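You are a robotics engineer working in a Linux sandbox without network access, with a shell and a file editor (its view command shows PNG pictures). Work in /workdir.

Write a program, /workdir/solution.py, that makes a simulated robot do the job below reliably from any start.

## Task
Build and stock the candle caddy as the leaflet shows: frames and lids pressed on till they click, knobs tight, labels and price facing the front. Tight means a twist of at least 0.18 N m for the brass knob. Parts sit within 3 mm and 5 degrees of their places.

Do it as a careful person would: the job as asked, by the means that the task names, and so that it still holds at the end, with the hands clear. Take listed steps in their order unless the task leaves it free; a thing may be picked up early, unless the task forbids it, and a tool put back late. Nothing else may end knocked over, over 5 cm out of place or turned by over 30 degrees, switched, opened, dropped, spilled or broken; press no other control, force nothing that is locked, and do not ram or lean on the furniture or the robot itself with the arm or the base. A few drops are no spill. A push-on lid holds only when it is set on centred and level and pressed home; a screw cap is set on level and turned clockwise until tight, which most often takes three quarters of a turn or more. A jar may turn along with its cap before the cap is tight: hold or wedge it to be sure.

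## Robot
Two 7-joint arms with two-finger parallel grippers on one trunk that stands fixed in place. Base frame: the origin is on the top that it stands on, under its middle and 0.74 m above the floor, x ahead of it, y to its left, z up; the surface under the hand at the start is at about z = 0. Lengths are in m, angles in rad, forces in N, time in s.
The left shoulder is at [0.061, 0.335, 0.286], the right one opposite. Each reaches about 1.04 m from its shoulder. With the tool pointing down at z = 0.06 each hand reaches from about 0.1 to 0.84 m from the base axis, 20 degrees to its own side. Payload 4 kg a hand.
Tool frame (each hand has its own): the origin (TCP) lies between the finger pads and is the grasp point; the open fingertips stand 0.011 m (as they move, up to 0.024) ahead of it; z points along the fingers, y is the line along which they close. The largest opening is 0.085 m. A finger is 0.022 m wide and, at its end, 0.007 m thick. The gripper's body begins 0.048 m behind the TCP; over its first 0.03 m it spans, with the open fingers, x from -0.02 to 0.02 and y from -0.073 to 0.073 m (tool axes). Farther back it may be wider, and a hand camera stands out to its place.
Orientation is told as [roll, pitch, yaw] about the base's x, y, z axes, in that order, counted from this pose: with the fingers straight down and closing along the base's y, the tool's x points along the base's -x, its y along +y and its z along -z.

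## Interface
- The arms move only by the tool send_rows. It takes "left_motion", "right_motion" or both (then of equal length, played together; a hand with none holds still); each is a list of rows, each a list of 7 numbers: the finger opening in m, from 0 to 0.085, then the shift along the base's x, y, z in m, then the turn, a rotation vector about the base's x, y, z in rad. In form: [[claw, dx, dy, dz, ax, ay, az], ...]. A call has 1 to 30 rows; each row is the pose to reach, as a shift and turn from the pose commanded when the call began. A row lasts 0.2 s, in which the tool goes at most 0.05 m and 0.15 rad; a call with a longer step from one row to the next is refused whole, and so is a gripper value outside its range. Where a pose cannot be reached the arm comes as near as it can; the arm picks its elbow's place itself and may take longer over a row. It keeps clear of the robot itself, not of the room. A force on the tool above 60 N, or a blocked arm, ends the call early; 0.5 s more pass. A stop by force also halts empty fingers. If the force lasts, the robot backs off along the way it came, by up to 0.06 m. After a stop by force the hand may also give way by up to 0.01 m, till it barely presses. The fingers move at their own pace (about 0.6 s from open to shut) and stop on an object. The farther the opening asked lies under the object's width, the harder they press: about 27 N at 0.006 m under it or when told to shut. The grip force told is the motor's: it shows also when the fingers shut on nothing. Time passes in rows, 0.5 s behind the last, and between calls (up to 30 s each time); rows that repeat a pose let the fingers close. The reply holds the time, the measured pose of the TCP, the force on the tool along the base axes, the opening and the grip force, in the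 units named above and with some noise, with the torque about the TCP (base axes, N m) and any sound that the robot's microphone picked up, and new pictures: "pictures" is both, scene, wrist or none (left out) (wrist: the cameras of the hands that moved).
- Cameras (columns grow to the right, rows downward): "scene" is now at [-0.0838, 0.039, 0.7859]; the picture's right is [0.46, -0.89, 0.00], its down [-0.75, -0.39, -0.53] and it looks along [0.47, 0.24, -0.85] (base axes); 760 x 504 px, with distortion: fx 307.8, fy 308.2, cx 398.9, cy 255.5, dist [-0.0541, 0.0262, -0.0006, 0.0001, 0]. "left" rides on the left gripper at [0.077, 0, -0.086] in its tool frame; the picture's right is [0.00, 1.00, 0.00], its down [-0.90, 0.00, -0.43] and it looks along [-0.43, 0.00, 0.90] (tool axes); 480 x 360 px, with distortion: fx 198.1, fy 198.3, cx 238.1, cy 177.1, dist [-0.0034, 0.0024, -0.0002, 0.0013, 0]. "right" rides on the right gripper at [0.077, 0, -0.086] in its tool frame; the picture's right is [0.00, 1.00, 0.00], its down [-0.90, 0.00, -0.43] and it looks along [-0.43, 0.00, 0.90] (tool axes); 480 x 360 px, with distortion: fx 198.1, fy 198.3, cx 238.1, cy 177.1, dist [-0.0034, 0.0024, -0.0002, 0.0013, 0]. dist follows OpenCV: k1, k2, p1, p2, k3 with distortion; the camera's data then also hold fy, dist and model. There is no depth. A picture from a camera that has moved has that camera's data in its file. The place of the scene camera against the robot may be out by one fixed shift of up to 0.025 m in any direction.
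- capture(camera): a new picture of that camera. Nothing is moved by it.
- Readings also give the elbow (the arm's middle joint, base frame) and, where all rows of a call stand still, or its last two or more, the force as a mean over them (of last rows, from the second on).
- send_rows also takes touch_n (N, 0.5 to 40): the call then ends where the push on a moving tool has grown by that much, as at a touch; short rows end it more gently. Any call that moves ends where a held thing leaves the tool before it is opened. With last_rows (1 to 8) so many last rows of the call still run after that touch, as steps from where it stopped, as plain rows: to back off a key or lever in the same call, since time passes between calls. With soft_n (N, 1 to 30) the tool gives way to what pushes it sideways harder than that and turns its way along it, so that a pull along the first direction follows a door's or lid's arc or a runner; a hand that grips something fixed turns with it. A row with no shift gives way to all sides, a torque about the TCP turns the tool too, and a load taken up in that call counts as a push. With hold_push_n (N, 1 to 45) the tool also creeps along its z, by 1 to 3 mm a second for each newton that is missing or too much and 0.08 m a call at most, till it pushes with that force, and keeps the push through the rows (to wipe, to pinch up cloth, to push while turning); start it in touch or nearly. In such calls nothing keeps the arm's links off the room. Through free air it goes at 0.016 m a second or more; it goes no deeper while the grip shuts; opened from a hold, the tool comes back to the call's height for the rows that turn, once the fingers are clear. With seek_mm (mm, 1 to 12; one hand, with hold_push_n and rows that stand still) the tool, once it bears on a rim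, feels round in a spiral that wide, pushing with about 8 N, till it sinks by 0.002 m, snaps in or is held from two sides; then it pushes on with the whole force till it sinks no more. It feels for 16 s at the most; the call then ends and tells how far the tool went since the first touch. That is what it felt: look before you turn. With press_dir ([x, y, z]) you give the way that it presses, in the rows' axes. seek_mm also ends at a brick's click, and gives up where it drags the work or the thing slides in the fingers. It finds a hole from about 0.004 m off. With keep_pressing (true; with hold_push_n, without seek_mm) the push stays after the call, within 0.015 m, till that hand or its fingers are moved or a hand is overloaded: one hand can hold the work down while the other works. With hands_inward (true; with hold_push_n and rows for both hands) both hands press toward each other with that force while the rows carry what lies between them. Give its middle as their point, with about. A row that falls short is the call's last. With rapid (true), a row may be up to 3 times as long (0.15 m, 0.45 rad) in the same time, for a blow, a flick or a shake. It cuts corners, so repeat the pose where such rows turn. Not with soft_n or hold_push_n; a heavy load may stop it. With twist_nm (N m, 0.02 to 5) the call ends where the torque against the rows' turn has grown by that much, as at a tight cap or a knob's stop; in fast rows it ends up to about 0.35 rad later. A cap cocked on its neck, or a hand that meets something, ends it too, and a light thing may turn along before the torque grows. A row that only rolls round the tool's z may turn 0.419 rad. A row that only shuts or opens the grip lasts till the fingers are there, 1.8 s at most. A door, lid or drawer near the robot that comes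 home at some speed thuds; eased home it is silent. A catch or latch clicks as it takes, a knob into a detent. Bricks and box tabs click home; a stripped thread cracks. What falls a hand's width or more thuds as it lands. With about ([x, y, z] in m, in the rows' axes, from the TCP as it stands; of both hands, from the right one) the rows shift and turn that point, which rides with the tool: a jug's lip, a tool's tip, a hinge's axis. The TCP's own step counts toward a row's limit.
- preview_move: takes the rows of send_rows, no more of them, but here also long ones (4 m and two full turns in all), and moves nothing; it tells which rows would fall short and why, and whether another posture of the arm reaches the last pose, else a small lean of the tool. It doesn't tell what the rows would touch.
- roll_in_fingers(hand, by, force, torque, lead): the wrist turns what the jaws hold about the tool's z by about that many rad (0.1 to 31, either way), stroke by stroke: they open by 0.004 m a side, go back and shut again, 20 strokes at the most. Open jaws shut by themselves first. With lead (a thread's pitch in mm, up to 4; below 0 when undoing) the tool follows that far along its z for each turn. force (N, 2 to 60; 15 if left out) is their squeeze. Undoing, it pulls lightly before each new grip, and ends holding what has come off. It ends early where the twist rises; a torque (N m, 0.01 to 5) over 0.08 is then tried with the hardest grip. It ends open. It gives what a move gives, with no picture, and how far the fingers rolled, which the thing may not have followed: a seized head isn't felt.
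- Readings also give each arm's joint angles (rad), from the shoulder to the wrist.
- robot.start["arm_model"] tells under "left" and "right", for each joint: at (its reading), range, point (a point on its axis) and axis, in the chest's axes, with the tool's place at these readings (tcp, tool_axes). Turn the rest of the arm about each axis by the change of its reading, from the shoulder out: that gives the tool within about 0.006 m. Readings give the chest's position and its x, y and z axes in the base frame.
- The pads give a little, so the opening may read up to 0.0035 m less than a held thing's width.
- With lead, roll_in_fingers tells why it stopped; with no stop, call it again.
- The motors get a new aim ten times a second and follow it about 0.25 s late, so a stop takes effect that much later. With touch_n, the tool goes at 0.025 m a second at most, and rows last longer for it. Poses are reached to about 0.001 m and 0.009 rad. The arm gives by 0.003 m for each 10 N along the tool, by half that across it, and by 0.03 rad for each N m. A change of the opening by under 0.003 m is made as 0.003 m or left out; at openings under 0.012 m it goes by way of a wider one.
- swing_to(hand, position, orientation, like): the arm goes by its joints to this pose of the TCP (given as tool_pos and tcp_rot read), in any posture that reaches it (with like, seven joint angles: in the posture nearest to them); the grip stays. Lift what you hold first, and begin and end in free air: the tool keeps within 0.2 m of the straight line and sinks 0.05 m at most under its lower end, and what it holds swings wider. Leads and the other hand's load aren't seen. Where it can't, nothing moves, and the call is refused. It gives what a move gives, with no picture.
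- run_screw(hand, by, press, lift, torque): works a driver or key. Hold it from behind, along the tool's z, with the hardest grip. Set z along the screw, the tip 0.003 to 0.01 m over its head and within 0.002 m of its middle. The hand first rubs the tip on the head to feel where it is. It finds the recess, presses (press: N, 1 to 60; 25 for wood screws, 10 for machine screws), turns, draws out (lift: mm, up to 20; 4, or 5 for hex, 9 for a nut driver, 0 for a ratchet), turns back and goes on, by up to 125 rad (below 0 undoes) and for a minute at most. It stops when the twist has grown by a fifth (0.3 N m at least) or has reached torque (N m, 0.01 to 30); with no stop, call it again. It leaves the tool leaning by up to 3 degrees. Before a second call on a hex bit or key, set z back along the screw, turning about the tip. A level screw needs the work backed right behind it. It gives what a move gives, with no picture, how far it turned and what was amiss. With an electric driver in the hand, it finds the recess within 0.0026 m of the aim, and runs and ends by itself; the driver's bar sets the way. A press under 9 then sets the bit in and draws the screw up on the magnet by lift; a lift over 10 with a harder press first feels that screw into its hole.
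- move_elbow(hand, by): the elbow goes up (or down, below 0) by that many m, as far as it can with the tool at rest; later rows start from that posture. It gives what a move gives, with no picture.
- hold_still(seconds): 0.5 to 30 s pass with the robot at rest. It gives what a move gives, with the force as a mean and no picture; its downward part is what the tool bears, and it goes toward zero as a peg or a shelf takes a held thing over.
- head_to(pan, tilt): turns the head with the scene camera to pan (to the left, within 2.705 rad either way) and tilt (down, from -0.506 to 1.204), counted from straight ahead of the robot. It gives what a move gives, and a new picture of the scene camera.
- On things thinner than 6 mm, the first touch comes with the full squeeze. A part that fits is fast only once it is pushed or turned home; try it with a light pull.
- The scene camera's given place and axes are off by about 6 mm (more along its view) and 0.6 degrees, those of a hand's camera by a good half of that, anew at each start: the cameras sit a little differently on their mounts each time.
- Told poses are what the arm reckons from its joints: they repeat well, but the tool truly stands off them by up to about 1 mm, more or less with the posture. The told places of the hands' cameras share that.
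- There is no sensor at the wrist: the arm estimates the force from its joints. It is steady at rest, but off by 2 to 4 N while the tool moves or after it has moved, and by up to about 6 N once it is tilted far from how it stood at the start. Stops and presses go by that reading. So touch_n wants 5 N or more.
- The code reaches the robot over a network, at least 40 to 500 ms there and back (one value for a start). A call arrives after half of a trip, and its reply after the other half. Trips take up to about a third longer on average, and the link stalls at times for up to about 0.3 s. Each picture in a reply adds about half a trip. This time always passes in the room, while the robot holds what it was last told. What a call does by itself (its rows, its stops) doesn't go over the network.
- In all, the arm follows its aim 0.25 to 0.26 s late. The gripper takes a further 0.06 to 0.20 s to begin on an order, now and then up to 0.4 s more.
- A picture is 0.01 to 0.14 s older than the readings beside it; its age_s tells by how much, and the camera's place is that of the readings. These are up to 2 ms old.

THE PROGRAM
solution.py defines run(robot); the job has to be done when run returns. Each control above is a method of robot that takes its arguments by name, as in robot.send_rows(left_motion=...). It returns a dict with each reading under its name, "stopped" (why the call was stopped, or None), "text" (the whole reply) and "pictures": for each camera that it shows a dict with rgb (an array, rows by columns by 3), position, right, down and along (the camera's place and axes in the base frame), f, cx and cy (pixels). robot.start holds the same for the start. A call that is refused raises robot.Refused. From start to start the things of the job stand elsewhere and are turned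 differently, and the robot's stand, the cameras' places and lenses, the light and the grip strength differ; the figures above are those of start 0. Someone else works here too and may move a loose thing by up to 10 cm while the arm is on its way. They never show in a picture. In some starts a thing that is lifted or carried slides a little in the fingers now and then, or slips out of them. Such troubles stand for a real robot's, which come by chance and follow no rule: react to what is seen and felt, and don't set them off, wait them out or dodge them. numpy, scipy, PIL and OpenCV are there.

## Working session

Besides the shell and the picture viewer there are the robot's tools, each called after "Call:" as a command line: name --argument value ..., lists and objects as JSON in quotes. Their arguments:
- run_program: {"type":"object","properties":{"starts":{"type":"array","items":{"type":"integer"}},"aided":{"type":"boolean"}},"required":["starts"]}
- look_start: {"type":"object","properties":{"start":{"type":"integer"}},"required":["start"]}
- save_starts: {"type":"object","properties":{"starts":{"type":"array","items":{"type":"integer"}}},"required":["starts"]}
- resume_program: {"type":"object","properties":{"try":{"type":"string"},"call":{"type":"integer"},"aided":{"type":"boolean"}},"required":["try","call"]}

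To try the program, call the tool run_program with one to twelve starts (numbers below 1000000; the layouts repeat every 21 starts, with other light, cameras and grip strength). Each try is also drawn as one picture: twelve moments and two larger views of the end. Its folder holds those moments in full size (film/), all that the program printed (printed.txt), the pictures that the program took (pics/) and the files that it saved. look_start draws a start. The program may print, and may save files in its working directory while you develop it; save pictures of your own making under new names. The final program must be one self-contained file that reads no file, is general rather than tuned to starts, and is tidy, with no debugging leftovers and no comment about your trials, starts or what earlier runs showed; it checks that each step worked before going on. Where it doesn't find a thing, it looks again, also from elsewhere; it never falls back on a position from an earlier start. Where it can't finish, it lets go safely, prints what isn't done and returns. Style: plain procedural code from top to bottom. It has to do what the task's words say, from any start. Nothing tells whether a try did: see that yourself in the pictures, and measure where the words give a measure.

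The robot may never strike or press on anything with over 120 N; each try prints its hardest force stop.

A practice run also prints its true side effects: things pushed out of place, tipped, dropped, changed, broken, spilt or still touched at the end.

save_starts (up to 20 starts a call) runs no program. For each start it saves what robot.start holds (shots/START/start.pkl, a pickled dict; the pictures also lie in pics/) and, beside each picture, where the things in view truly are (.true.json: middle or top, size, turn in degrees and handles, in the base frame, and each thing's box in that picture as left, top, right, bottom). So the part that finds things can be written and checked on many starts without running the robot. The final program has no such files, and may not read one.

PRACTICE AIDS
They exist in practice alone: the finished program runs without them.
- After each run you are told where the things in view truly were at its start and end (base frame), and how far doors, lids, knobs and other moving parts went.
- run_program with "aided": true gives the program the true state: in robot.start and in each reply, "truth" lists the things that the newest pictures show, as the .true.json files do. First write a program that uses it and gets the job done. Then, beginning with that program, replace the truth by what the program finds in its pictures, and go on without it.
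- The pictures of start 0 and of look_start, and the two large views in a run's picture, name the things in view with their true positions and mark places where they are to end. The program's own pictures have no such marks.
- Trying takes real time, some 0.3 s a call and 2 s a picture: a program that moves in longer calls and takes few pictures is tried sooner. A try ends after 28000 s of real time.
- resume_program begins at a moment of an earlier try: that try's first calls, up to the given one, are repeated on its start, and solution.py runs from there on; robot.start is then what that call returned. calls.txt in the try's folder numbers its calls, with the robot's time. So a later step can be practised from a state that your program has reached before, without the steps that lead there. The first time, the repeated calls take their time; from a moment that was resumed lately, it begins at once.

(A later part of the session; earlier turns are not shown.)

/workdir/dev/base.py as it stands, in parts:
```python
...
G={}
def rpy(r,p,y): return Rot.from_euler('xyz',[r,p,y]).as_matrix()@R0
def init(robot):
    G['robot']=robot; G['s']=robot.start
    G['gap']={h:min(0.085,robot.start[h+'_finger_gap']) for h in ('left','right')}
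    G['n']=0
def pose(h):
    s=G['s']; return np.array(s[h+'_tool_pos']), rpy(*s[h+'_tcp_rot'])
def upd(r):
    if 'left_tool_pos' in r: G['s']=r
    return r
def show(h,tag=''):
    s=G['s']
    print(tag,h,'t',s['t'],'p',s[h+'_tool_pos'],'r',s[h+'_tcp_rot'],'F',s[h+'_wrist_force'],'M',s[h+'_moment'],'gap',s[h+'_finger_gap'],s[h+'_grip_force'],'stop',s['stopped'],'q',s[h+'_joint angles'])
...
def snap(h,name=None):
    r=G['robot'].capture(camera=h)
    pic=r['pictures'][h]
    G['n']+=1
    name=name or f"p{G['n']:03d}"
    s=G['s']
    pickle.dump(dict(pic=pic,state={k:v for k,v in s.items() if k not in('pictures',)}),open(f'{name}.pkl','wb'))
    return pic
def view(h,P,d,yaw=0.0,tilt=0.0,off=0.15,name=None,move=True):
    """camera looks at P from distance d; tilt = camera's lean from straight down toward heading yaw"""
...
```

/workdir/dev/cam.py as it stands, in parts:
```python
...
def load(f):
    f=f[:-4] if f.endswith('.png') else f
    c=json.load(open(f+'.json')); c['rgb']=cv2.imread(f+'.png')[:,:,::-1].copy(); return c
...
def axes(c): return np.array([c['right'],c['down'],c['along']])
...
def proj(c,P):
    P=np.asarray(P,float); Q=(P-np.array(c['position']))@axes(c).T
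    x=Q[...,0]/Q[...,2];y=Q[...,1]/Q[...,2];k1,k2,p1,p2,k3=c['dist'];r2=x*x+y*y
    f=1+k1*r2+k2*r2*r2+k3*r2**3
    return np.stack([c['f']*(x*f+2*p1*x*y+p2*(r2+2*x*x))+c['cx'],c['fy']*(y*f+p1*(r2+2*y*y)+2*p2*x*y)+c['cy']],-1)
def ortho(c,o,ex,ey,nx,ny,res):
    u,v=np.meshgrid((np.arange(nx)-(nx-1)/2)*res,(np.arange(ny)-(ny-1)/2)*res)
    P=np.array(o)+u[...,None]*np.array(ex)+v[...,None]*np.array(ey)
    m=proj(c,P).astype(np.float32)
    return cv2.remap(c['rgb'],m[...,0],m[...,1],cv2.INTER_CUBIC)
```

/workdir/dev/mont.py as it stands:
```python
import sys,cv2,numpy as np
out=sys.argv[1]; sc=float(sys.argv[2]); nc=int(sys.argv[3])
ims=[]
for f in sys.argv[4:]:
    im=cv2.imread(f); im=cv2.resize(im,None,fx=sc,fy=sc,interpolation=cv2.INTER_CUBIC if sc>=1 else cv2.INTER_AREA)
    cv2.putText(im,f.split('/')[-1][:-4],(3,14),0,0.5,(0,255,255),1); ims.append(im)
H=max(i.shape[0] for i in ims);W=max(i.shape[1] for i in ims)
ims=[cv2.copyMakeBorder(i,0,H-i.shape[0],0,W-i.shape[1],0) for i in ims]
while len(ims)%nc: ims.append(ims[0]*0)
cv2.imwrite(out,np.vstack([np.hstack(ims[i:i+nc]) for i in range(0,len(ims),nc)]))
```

View /workdir/tmp/a.png

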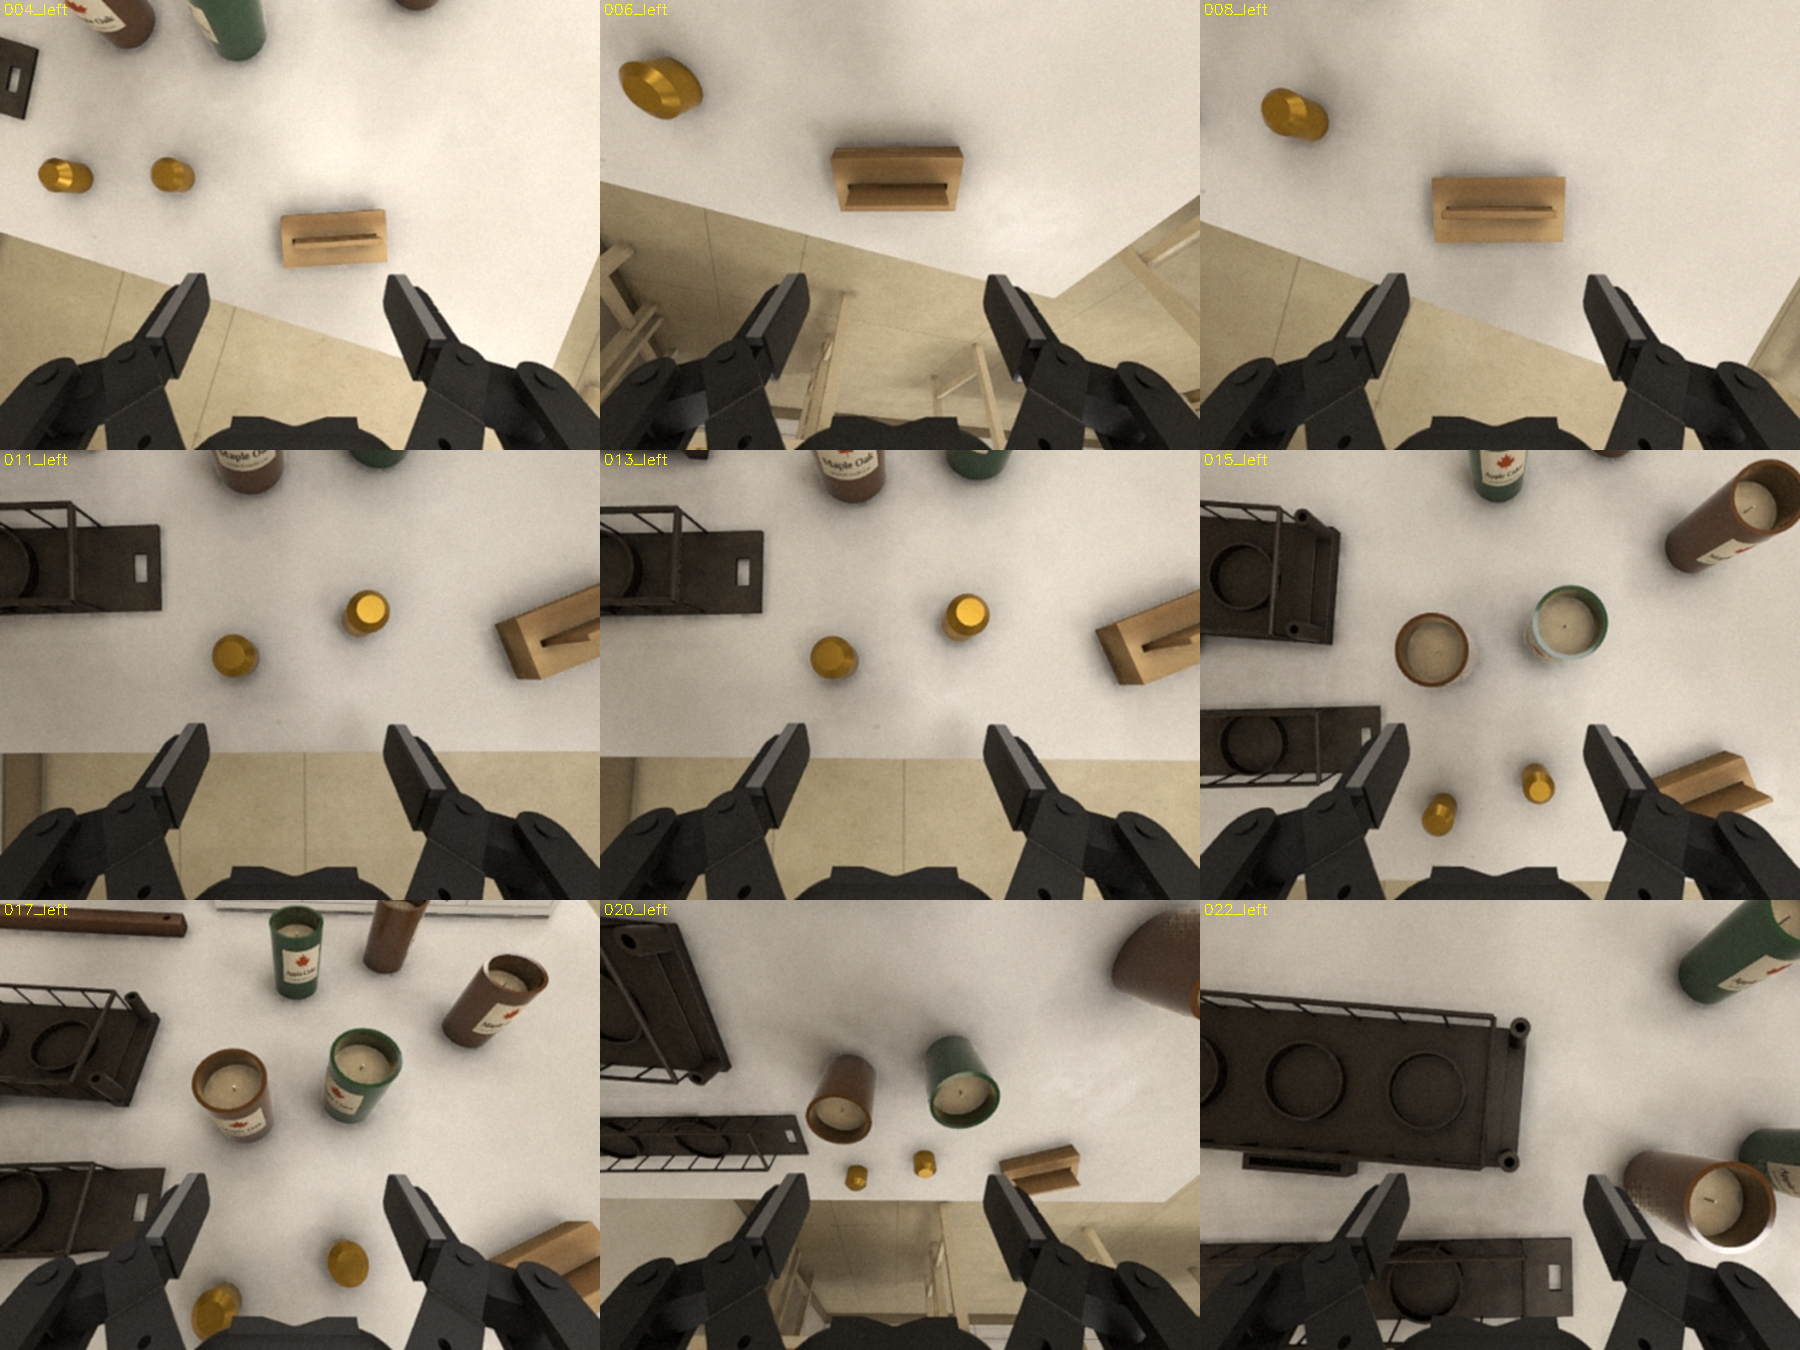

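View /workdir/tmp/b.png

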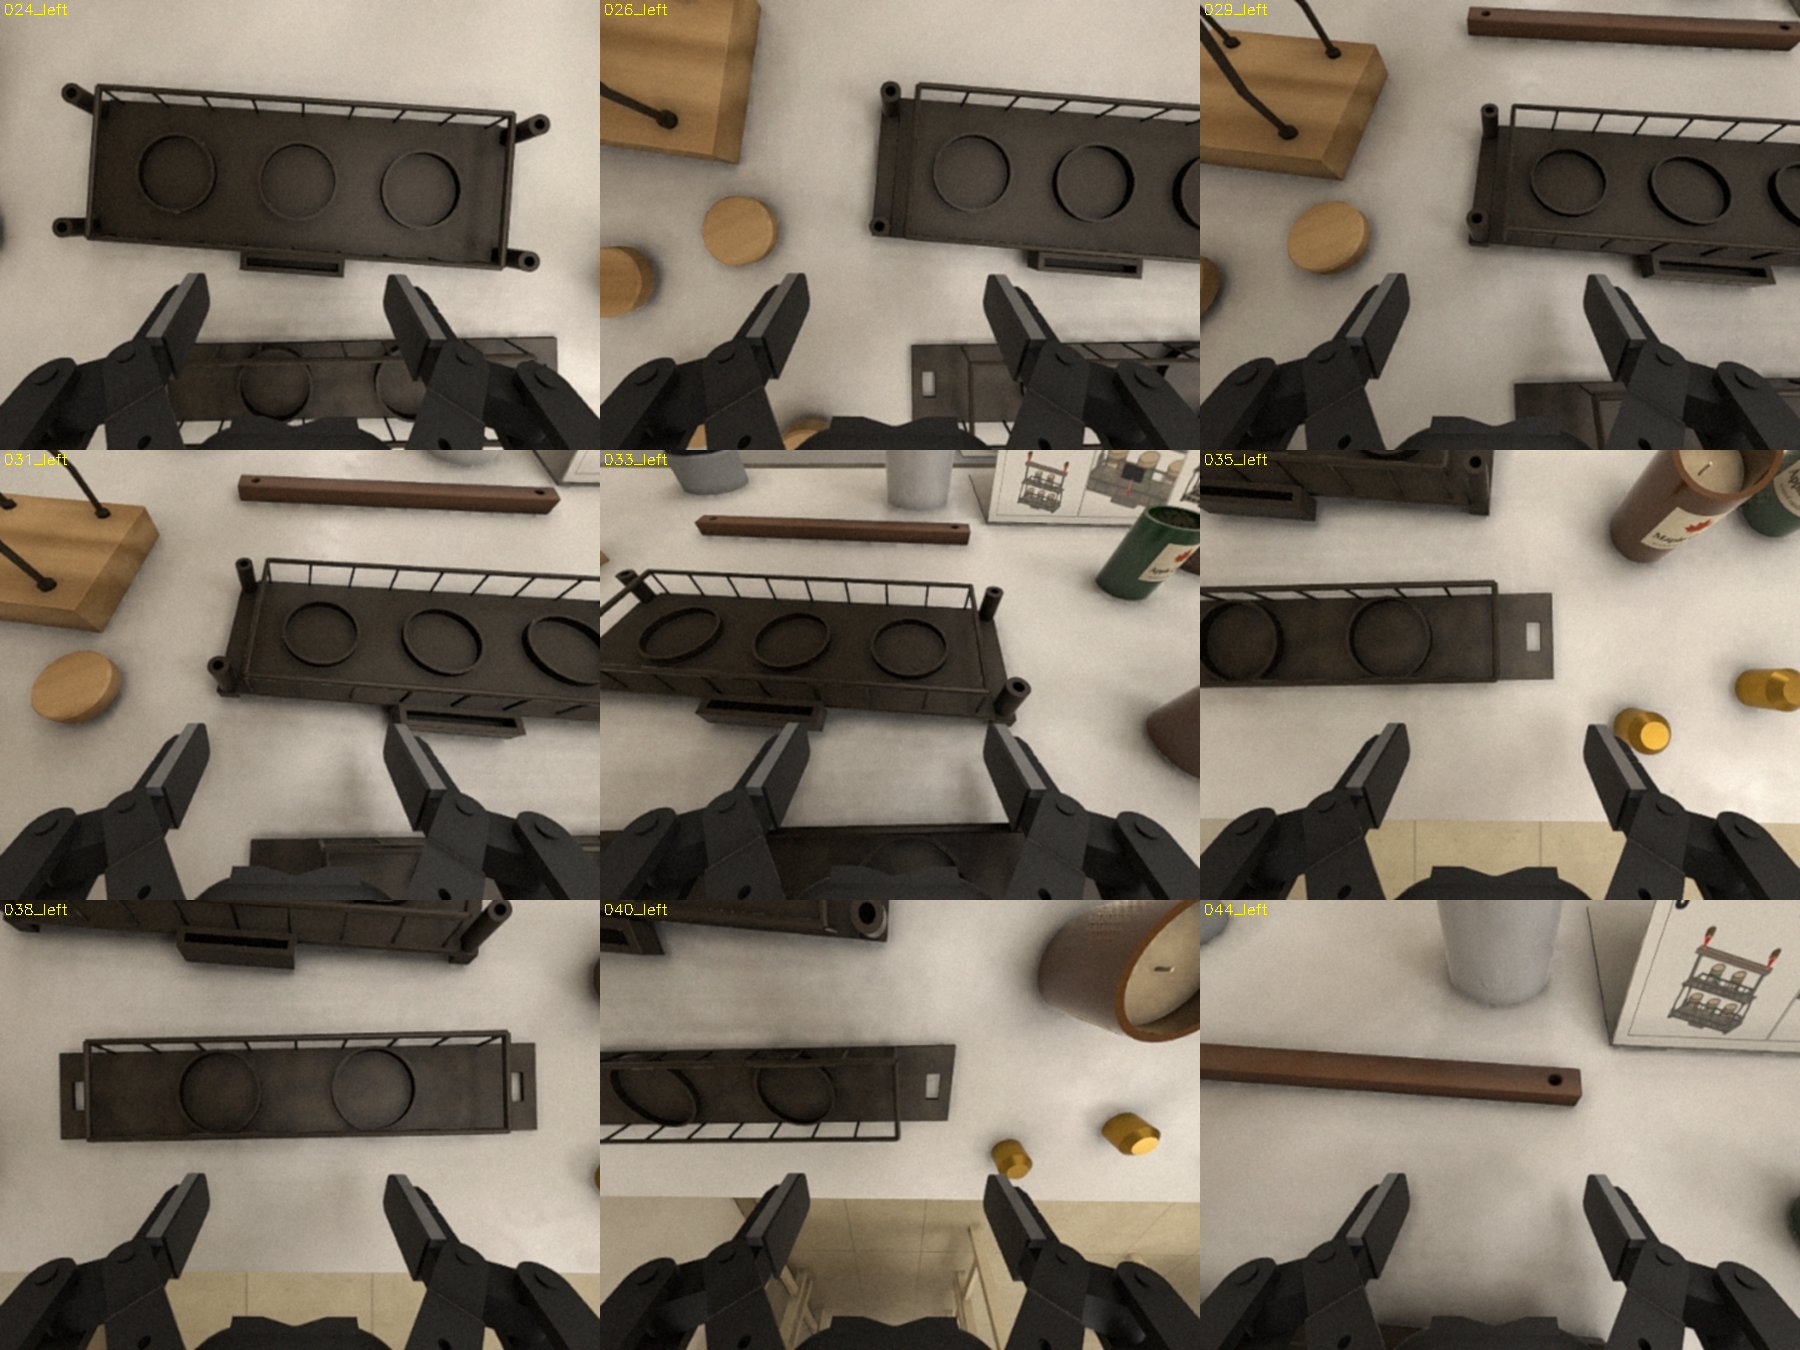

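View /workdir/tmp/c.png

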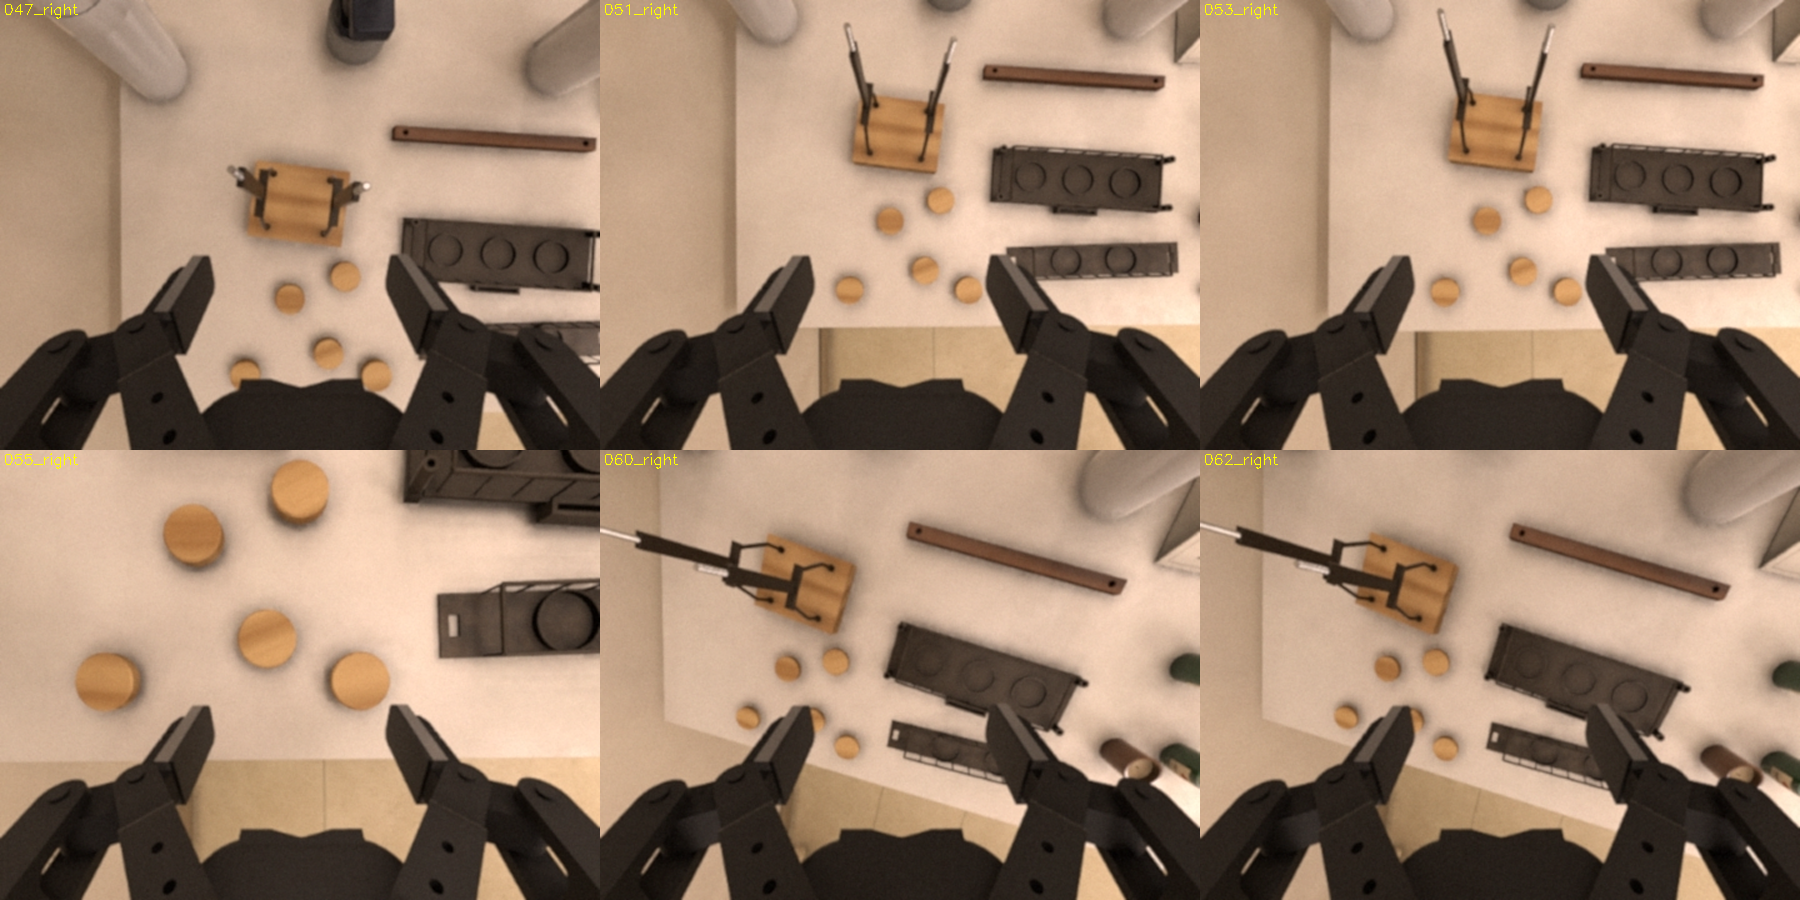

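```bash
cd /workdir
cat >> dev/base.py <<'E'
SH={'left':np.array([0.06,0.33]),'right':np.array([0.06,-0.33])}
def azim(h,p): return np.arctan2(p[1]-SH[h][1],p[0]-SH[h][0])
def near(a,b): return b+(a-b+np.pi)%(2*np.pi)-np.pi
def euler(h):
    s=G['s']; r,p,y=s[h+'_tcp_rot']; q=s[h+'_joint angles']; az=azim(h,s[h+'_tool_pos'])
    return np.array([r,p,near(y,az-np.pi+(-q[6] if h=='left' else q[6]))])
def goe(h,p,e,gap=None,hold=0,**kw):
    robot=G['robot']
    if gap is not None: G['gap'][h]=gap
    g=G['gap'][h]
    p=np.array(p,float); e=np.array(e,float); e[2]=near(e[2],azim(h,p)-np.pi)
    e0=euler(h)
    while True:
        p0,Ra=pose(h); e1=euler(h); e1[2]=near(e1[2],e0[2]); e0=e1
        n=int(max(1,np.ceil(np.linalg.norm(p-p0)/0.04),np.ceil(np.linalg.norm(e-e0)/0.13)))
        m=min(n,22)
        rows=[[g,*((p-p0)*(i+1)/n),*Rot.from_matrix(rpy(*(e0+(e-e0)*(i+1)/n))@Ra.T).as_rotvec()] for i in range(m)]
        rows+=[rows[-1]]*hold
        r=upd(robot.send_rows(**{h+'_motion':[[float(v) for v in x] for x in rows]},**kw))
        if m==n or r['stopped']: return r
        e0=e0+(e-e0)*m/n
def viewe(h,P,d,yaw=0.0,tilt=0.0,off=0.15,name=None):
    p,R=view(h,P,d,yaw,tilt,off,move=False)
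    goe(h,p,(0,0.445-tilt,yaw)); 
    print('err',pose(h)[0]-p,Rot.from_matrix(pose(h)[1]@R.T).as_rotvec(),G['s'][h+'_joint angles'])
    return snap(h,name)
E
cat > dev/ex1.py <<'E'
def run(robot):
    init(robot)
    h='left'
    goe('right',(0.45,-0.4,0.36),(0,0,-1))
    B=np.array([0.374,0.226,0.0])
    goe(h,B+[0,0,0.2],(0,0,-0.6))
    for yaw in (-0.6,-1.57,-2.4,-3.14,-3.9,-4.71,-5.7):
        goe(h,B+[0,0,0.13],(0,0,yaw)); show(h); snap(h)
    p=B+[0,0,0.13]
    for i in range(6):
        goe(h,p,(0,0,-5.7)); print(pose(h)[0]-p,G['s'][h+'_tcp_rot'])
    for i in range(8):
        upd(robot.send_rows(left_motion=[[0.085,0.0005,0,0,0,0,0]])); print(pose(h)[0]-p,G['s'][h+'_tcp_rot'])
    for i in range(8):
        upd(robot.send_rows(left_motion=[[0.085,-0.0005,0,0,0,0,0]])); print(pose(h)[0]-p,G['s'][h+'_tcp_rot'])
    for i in range(8):
        upd(robot.send_rows(left_motion=[[0.085,0,0,-0.002,0,0,0]])); print(pose(h)[0]-p,G['s'][h+'_tcp_rot'])
    for i in range(8):
        upd(robot.send_rows(left_motion=[[0.085,0,0,0,0.003,0,0]])); print(pose(h)[0]-p,G['s'][h+'_tcp_rot'])
    goe(h,B+[0,0,0.13],(0,0,-3.2))
    u=np.array([np.cos(1.5),np.sin(1.5),0])
    for s in (-0.147,0,0.147):
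        for yaw in (-3.2,):
            goe(h,B+u*s+[0,0,0.06],(0,0,yaw)); snap(h)
    goe(h,B+u*0.147+[0,0,0.13],(0,0,-3.2))
    goe(h,B+[0,0,0.13],(0,0,-3.2))
    viewe(h,B+[0.055,0,0.02],0.15,-3.2,0.0)
    viewe(h,B-u*0.147+[0,0,0.03],0.15,-3.2,0.0)
    goe(h,B+[0,0,0.13],(0,0,-3.2))
    T=np.array([0.513,0.259,0])
    for s in (0.147,0,-0.147):
        goe(h,T+[0,s,0.06],(0,0,-3.14)); snap(h)
    viewe(h,T+[0,-0.147,0.0],0.16,-3.14,0.0)
    goe(h,(0.3,0.1,0.2),(0,0,-4.8))
    F=np.array([0.29,-0.052,0])
    for z,t in ((0.05,-0.8),(0.13,-1.2),(0.23,-1.3)):
        viewe(h,F+[0,0,z],0.17,1.43,t)
    viewe(h,F+[0,0,0.13],0.25,1.43,-1.2)
    viewe(h,F+[0,0,0.13],0.25,2.0,-1.2)
    viewe(h,F+[0,0,0.23],0.17,2.0,-1.3)
    viewe(h,F+[0,0,0.10],0.19,2.0,-1.0)
    goe(h,(0.35,0.1,0.2),(0,0.6,2.0))
    viewe(h,(0.564,0.027,0.01),0.16,2.4,-0.7)
    goe(h,(0.4,0.2,0.3),(0,0,2.4))
E
cat dev/base.py dev/ex1.py > solution.py
```

```text
(no output)
```

Call:
run_program --starts '[0]'

```text
start 0: the program crashed; ended at 91 s after 83 calls; force stops 0; side effects: none; picture: runs/006_start0/film.png
truly, at the start (base frame, m): caddy base middle [0.374, 0.226, 0.018], turned 86.0 degrees; upper tier middle [0.513, 0.259, 0.014], turned 91.0 degrees; wooden handle bar middle [0.18, 0.222, 0.008], turned -94.0 degrees; small brown candle middle [0.438, 0.478, 0.031], turned 98.0 degrees; small green candle middle [0.421, 0.565, 0.031], turned 43.0 degrees; small brown candle middle [0.344, 0.687, 0.031], turned 103.0 degrees; small green candle middle [0.281, 0.519, 0.031], turned 104.0 degrees; small brown candle middle [0.243, 0.618, 0.031], turned 174.0 degrees; chalk price sign middle [0.553, 0.686, 0.023], turned 111.0 degrees; end frame middle [0.278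, -0.141, 0.131], turned 82.0 degrees; brass knob middle [0.571, 0.471, 0.012], turned 115.0 degrees; end frame middle [0.29, -0.052, 0.131], turned 82.0 degrees; brass knob middle [0.544, 0.552, 0.012], turned 101.0 degrees; small candle lid middle [0.564, 0.027, 0.009], turned 107.0 degrees; small candle lid middle [0.528, -0.05, 0.009], turned 111.0 degrees; small candle lid middle [0.563, -0.187, 0.009], turned 86.0 degrees
truly, at the end (base frame, m): caddy base middle [0.37, 0.206, 0.018], turned 87.0 degrees; upper tier middle [0.513, 0.259, 0.014], turned 91.0 degrees; wooden handle bar middle [0.18, 0.222, 0.008], turned -94.0 degrees; small green candle middle [0.421, 0.565, 0.031], turned 43.0 degrees; small green candle middle [0.281, 0.519, 0.031], turned 104.0 degrees; chalk price sign middle [0.553, 0.686, 0.023], turned 111.0 degrees; end frame middle [0.278, -0.141, 0.131], turned 82.0 degrees; brass knob middle [0.571, 0.471, 0.012], turned 115.0 degrees; end frame middle [0.29, -0.052, 0.131], turned 82.0 degrees; brass knob middle [0.544, 0.552, 0.012], turned 101.0 degrees; small candle lid middle [0.564, 0.027, 0.009], turned 107.0 degrees; small candle lid middle [0.528, -0.05, 0.009], turned 111.0 degrees; small candle lid middle [0.563, -0.187, 0.009], turned 86.0 degrees; small candle lid middle [0.403, -0.022, 0.009], turned 117.0 degrees; small candle lid middle [0.439, -0.112, 0.009], turned 90.0 degrees; frame rack middle [0.284, -0.097, 0.014], turned 82.0 degrees
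[0.002, -0.002, 0.585]
[ 0.0019  0.0004 -0.0006] [0.002, -0.002, 0.585]
[ 0.0019  0.0004 -0.0006] [0.002, -0.002, 0.585]
[ 0.0008  0.     -0.0007] [0.002, -0.002, 0.585]
[ 0.0009  0.0001 -0.0007] [0.002, -0.002, 0.585]
[-0.0004  0.0006 -0.0009] [0.002, -0.002, 0.585]
[-0.0002  0.0008 -0.0022] [0.002, -0.002, 0.585]
[-0.0004  0.0004 -0.0043] [0.002, 0.0, 0.585]
[-0.0002  0.0005 -0.0066] [0.002, -0.002, 0.585]
[-0.0001  0.0008 -0.0081] [0.004, -0.002, 0.585]
[-0.0002  0.0006 -0.0105] [0.004, -0.002, 0.583]
[-0.0002  0.0007 -0.0124] [0.004, -0.002, 0.583]
[-0.0005  0.0005 -0.0137] [0.001, -0.002, 0.585]
[-0.0003  0.0004 -0.0158] [0.001, -0.002, 0.585]
[-0.0003  0.0005 -0.0157] [0.001, -0.002, 0.585]
[-0.0003  0.0005 -0.0157] [0.001, -0.002, 0.585]
[-0.0003  0.0005 -0.0158] [0.01, -0.002, 0.584]
[-0.0003  0.0004 -0.0158] [0.01, -0.002, 0.584]
[-0.0003  0.0004 -0.0158] [0.01, -0.002, 0.584]
[-0.0003  0.0003 -0.0159] [0.018, -0.012, 0.585]
[-0.0003  0.0003 -0.0158] [0.018, -0.012, 0.585]
[-0.0003  0.0003 -0.0158] [0.018, -0.012, 0.585]
err [ 0.0001 -0.0004  0.0171] [ 0.0019  0.1101 -0.0031] [0.77, 0.419, 0.466, 2.532, 0.754, -0.127, -1.073]
err [0.0013 0.0002 0.0002] [0.0019 0.0019 0.0037] [0.859, 0.532, -0.333, 2.421, -1.541, -0.555, 0.525]
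err [0.0001 0.0005 0.0005] [0.0027 0.002  0.0013] [0.291, 0.716, -0.553, 2.19, -1.452, -0.628, 0.885]
err [0.0007 0.003  0.0042] [ 0.0295 -0.0055  0.0048] [-0.702, 1.599, -0.983, 2.304, -1.052, 0.047, 3.067]
err [-0.0032  0.0008  0.0007] [ 0.0076 -0.0108 -0.0076] [-0.789, 1.836, -0.911, 2.164, -0.616, 0.44, 2.84]
Traceback (most recent call last):
  File "solution.py", line 111, in run
    viewe(h,F+[0,0,z],0.17,1.43,t)
    ~~~~~^^^^^^^^^^^^^^^^^^^^^^^^^
  File "solution.py", line 72, in viewe
    goe(h,p,(0,0.445-tilt,yaw));
    ~~~^^^^^^^^^^^^^^^^^^^^^^^^
  File "solution.py", line 67, in goe
    r=upd(robot.send_rows(**{h+'_motion':[[float(v) for v in x] for x in rows]},**kw))
          ~~~~~~~~~~~~~~~^^^^^^^^^^^^^^^^^^^^^^^^^^^^^^^^^^^^^^^^^^^^^^^^^^^^^^^^^^^^
Refused: row 1 steps farther than a row can; nothing moved
```

```bash
cd /workdir; head -28 runs/006_start0/printed.txt | cut -c1-250; ls runs/006_start0/pics/*.png | tail -n +4 > tmp/l.txt; python3 dev/mont.py tmp/a.png 0.9 4 $(cat tmp/l.txt)
```

```text
 left t 6.0 p [0.374, 0.2262, 0.1304] r [-0.002, -0.002, -0.602] F [1.0, -0.3, 0.5] M [0.17, 0.11, 0.07] gap 0.0852 0.1 stop None q [0.548, 0.325, 0.293, 2.15, -0.15, 0.684, -2.691]
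 left t 8.2 p [0.3744, 0.226, 0.13] r [0.0, -0.005, -1.565] F [-1.1, -0.4, -0.8] M [0.15, -0.15, -0.03] gap 0.0852 0.1 stop None q [0.363, 0.323, 0.065, 2.142, -0.042, 0.677, -1.845]
 left t 10.3 p [0.3739, 0.2261, 0.13] r [0.002, 0.002, -2.405] F [-0.2, -0.5, -0.3] M [0.07, -0.04, 0.11] gap 0.0852 0.0 stop None q [0.215, 0.328, -0.129, 2.14, 0.068, 0.675, -1.126]
 left t 12.1 p [0.3737, 0.2263, 0.1301] r [0.002, 0.002, -3.138] F [-1.5, 0.3, -0.7] M [0.04, -0.1, 0.08] gap 0.0852 0.0 stop None q [0.045, 0.347, -0.34, 2.135, 0.182, 0.682, -0.511]
 left t 14.0 p [0.3738, 0.2262, 0.1302] r [-0.006, 0.002, 2.383] F [-0.4, 0.1, -0.4] M [0.03, 0.03, 0.04] gap 0.0852 0.0 stop None q [-0.094, 0.377, -0.529, 2.129, 0.3, 0.702, 0.126]
 left t 16.0 p [0.3739, 0.2255, 0.1297] r [0.0, -0.003, 1.574] F [-1.6, 0.7, -0.6] M [-0.06, -0.18, 0.01] gap 0.0852 0.0 stop None q [-0.244, 0.433, -0.74, 2.121, 0.436, 0.742, 0.787]
 left t 18.2 p [0.3751, 0.2264, 0.1302] r [0.003, -0.002, 0.581] F [-0.8, -0.2, -0.7] M [0.15, -0.09, 0.05] gap 0.0852 0.0 stop None q [-0.428, 0.552, -1.035, 2.114, 0.653, 0.841, 1.555]
[-0.0005 -0.0007 -0.0001] [0.003, -0.002, 0.583]
[-0.0004 -0.0002  0.    ] [-0.005, 0.007, 0.583]
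[ 0.0007  0.0004 -0.0002] [0.004, -0.002, 0.583]
[-0.0011 -0.0002 -0.0006] [-0.006, 0.0, 0.583]
[ 0.001  -0.0002  0.001 ] [0.002, -0.002, 0.585]
[-0.0007  0.0003  0.    ] [0.002, -0.002, 0.585]
[0.0004 0.0008 0.0001] [0.002, -0.002, 0.585]
[ 0.0003  0.0009 -0.0001] [0.002, -0.002, 0.585]
[ 0.0009 -0.0001 -0.0002] [0.002, -0.002, 0.585]
[ 0.0019  0.0005 -0.0001] [0.002, -0.002, 0.585]
[ 0.0019  0.0005 -0.0001] [0.002, -0.002, 0.585]
[ 0.0026  0.0009 -0.0002] [0.002, -0.002, 0.585]
[ 0.0031  0.     -0.0003] [0.002, -0.002, 0.585]
[ 0.004   0.0005 -0.0006] [0.002, -0.002, 0.585]
[ 0.003   0.     -0.0007] [0.002, -0.002, 0.585]
[ 0.0031  0.     -0.0006] [0.002, -0.002, 0.585]
[ 0.0019  0.0004 -0.0006] [0.002, -0.002, 0.585]
[ 0.0019  0.0004 -0.0006] [0.002, -0.002, 0.585]
[ 0.0019  0.0004 -0.0006] [0.002, -0.002, 0.585]
[ 0.0008  0.     -0.0007] [0.002, -0.002, 0.585]
[ 0.0009  0.0001 -0.0007] [0.002, -0.002, 0.585]
```

View /workdir/tmp/a.png

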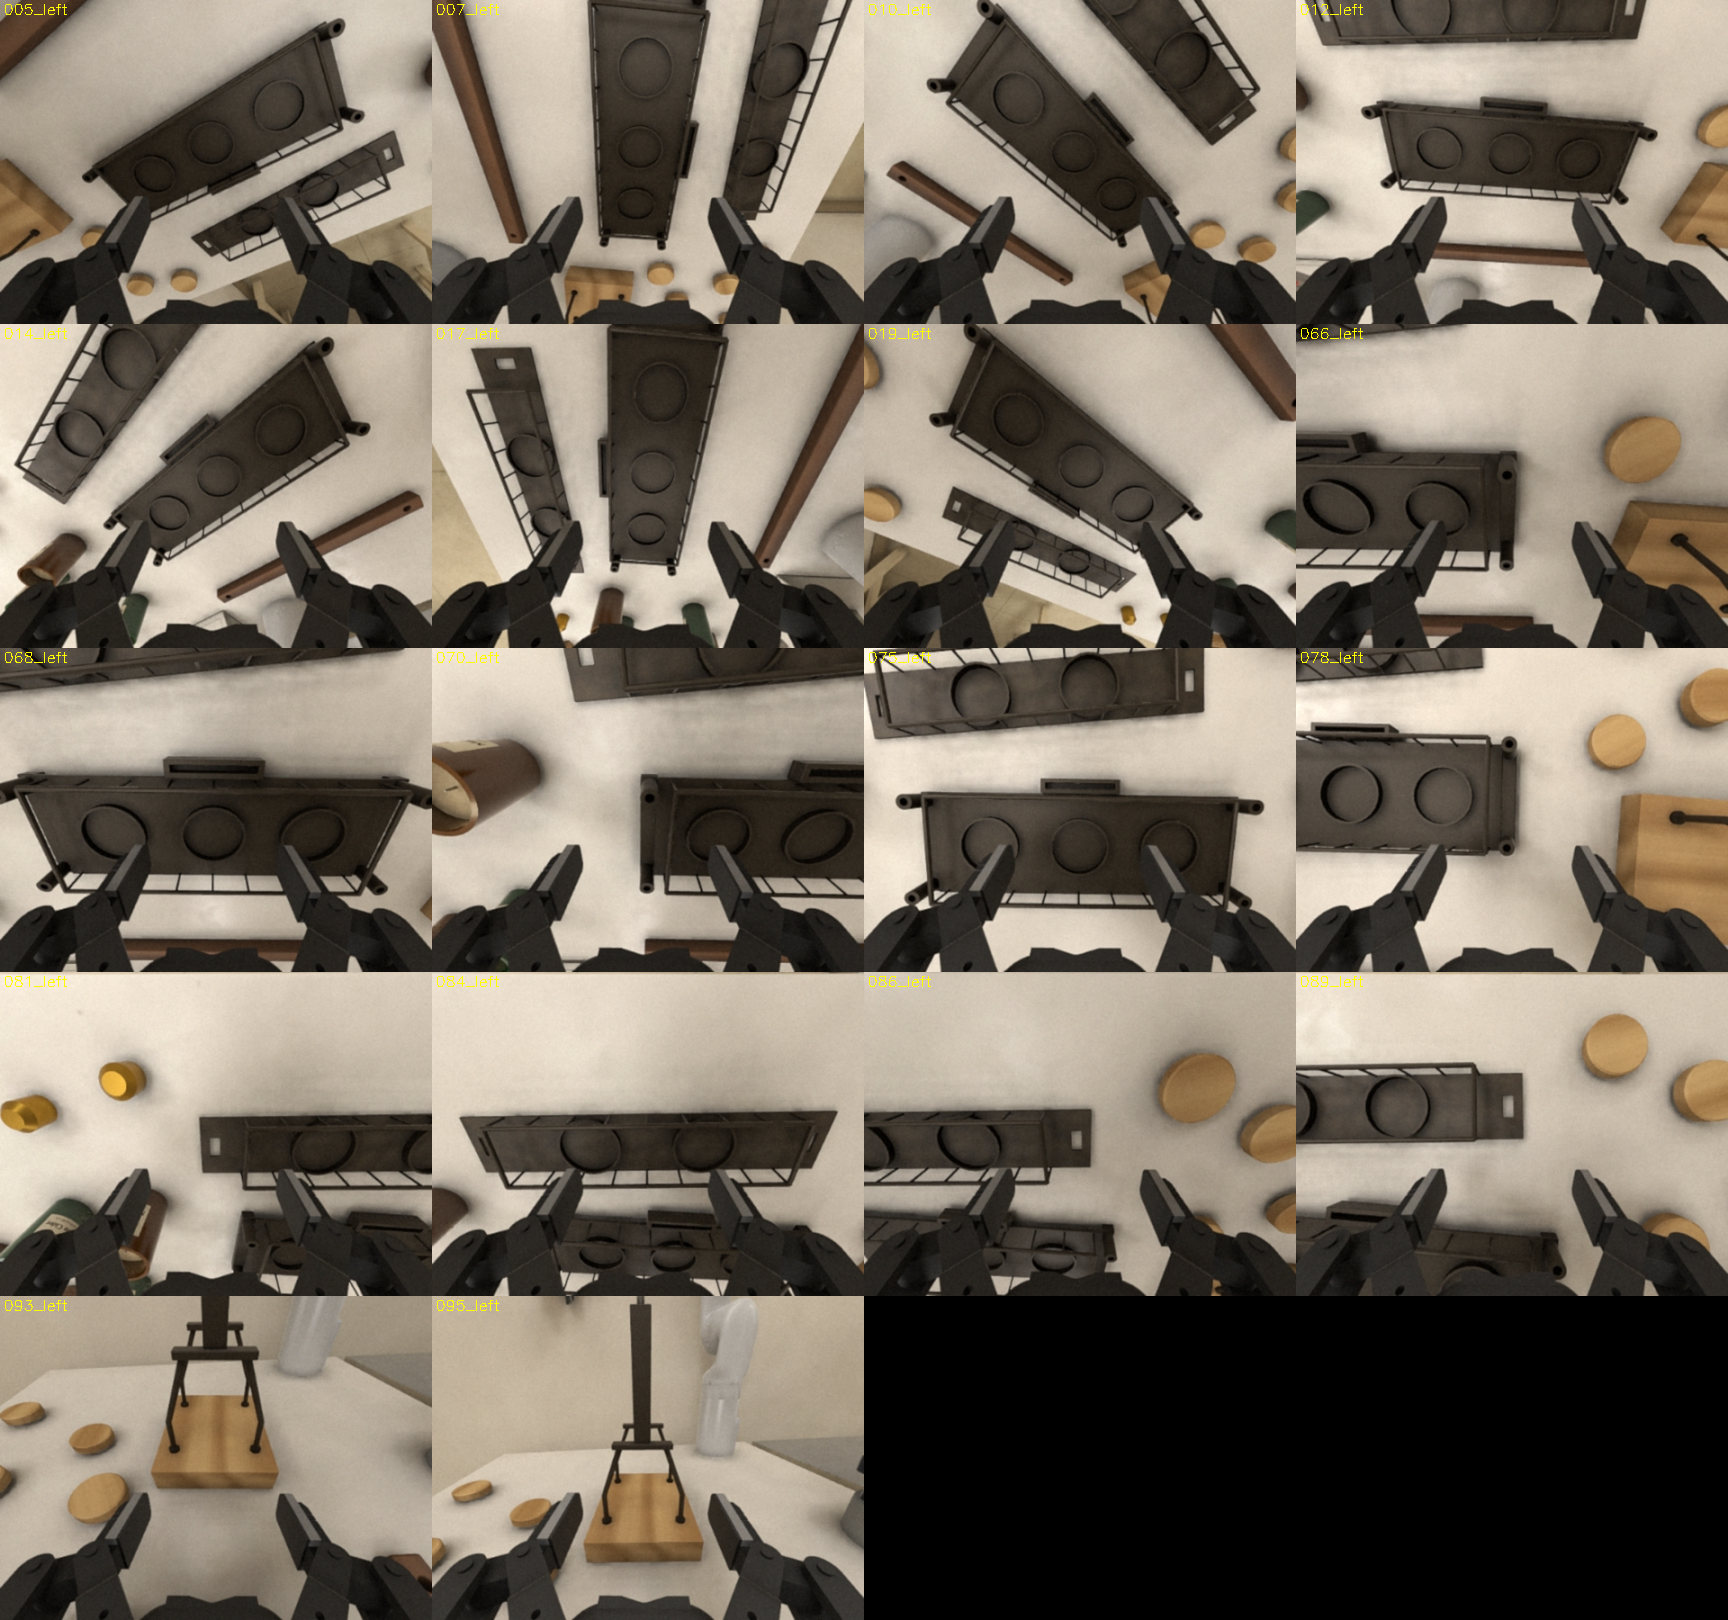

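```bash
cd /workdir; cat >> dev/cam.py <<'E'
from scipy.spatial.transform import Rotation as Rot
def fixcam(c,m):
    c=dict(c); A=axes(c).T
    U,_,Vt=np.linalg.svd(A); A=U@Vt
    c['position']=np.array(c['position'])+A@m[:3]
    A=A@Rot.from_rotvec(m[3:]).as_matrix()
    c['right'],c['down'],c['along']=A.T
    return c
E
cat > tmp/t.py <<'E'
import sys,glob; sys.path.insert(0,'dev')
from cam import *
from scipy.optimize import least_squares
P='runs/006_start0/pics/'
ks=(5,7,10,12,14,17,19,66,70,75,78)
c={k:load(P+f'{k:03d}_left') for k in ks}
a=np.radians(86);u=np.array([np.cos(a),np.sin(a),0]);v=np.array([-u[1],u[0],0])
B=np.array([0.374,0.226,0.036])
pts=np.array([B+u*i*0.146+v*j*0.044 for i in(-1,1) for j in(-1,1)])
rows=[]
for p in pts:
    rows.append(np.hstack([ortho(c[k],p,u,-v,120,120,0.00025) for k in ks]))
im=np.vstack(rows)
im=(255*(im/255.)**0.6).astype(np.uint8)
cv2.imwrite('tmp/a.png',im[:,:,::-1])
E
python3 tmp/t.py
```

```text
(no output)
```

View /workdir/tmp/a.png

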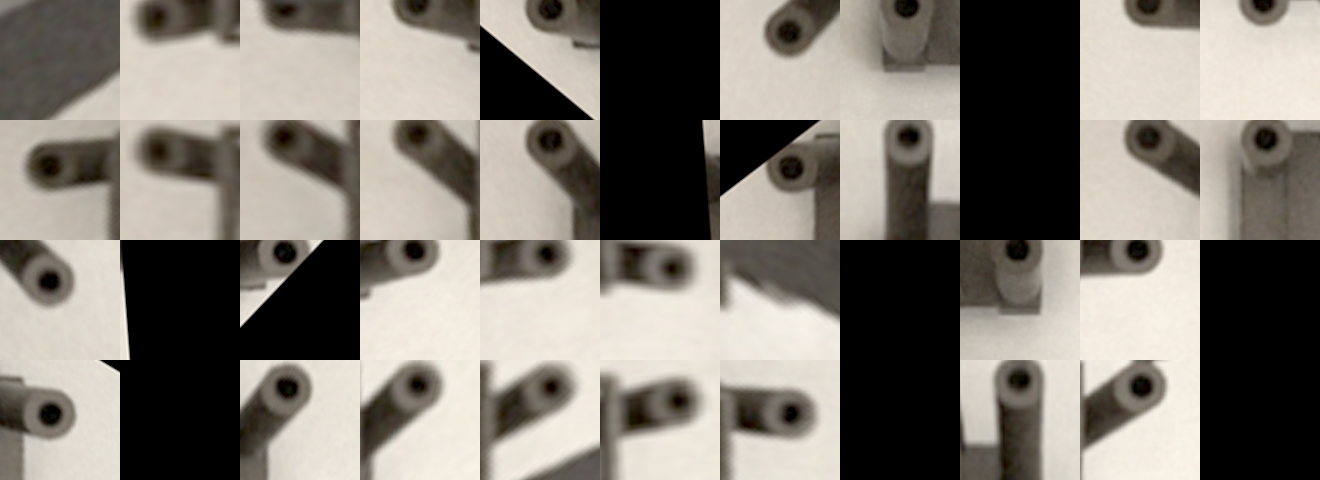

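```bash
cd /workdir; cat >> tmp/t.py <<'E'
g={(0,12):(417,3),(0,14):(551,8),(0,19):(789,31),(0,66):(905,6),(0,75):(1150,2),(0,78):(1263,2),
(1,5):(48,165),(1,10):(284,137),(1,12):(416,134),(1,14):(550,140),(1,19):(791,167),(1,66):(909,137),(1,75):(1150,137),(1,78):(1266,138),
(2,5):(49,280),(2,10):(285,251),(2,12):(416,250),(2,14):(548,254),(2,17):(673,268),(2,70):(1017,249),(2,75):(1138,249),
(3,5):(50,413),(3,10):(288,387),(3,12):(419,385),(3,14):(551,387),(3,17):(679,400),(3,19):(791,413),(3,70):(1019,380),(3,75):(1142,386)}
obs=[]
for (i,k),(x,y) in g.items():
    x-=120*ks.index(k)+59.5;y-=120*i+59.5
    obs.append((i,k,proj(c[k],pts[i]+(u*x-v*y)*0.00025)))
def res(x):
    Q=np.c_[x[6:].reshape(4,2),np.full(4,0.036)]
    return np.concatenate([proj(fixcam(c[k],x[:6]),Q[i])-uv for i,k,uv in obs])
r=least_squares(res,np.r_[np.zeros(6),pts[:,:2].ravel()],x_scale=0.001)
print(r.x[:6],r.fun.std()); Q=r.x[6:].reshape(4,2); print(Q,Q.mean(0),np.linalg.norm(Q[0]-Q[1]),np.linalg.norm(Q[2]-Q[3]),np.linalg.norm(Q[0]-Q[2]),np.linalg.norm(Q[1]-Q[3]))
d=Q[2]+Q[3]-Q[0]-Q[1];a=np.arctan2(d[1],d[0]);print(np.degrees(a))
m=r.x[:6];np.save('tmp/m0.npy',m)
u=np.array([np.cos(a),np.sin(a),0]);v=np.array([-u[1],u[0],0]);C=np.r_[Q.mean(0),0]
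def grid(im,res,step=0.01):
    im=(255*(im/255.)**0.55).astype(np.uint8).copy();H,W=im.shape[:2]
    for t in np.arange(-0.3,0.3,step):
        x=int(round(t/res+(W-1)/2));y=int(round(t/res+(H-1)/2));big=abs(round(t/step))%5==0
        cv2.line(im,(x,0),(x,14 if big else 6),(255,0,0));cv2.line(im,(0,y),(14 if big else 6,y),(255,0,0))
    return im
P5='runs/005_start0/pics/'
ims=[grid(ortho(fixcam(cc,m),C+[0,0,z],u,-v,1400,560,0.00025),0.00025) for cc,z in ((load(P5+'024_left'),0.004),(load(P5+'024_left'),0.03))]
cv2.imwrite('tmp/a.png',np.vstack(ims)[:,:,::-1])
E
python3 tmp/t.py
```

```text
[ 0.0008 -0.0032 -0.0008  0.003  -0.001  -0.0043] 0.49324994616479517
[[0.3979 0.0787]
 [0.3138 0.0847]
 [0.4188 0.3681]
 [0.3349 0.3744]] [0.3664 0.2265] 0.08434266699452023 0.08414039189088357 0.2901139545483019 0.2904072325804571
85.8467849503284
```

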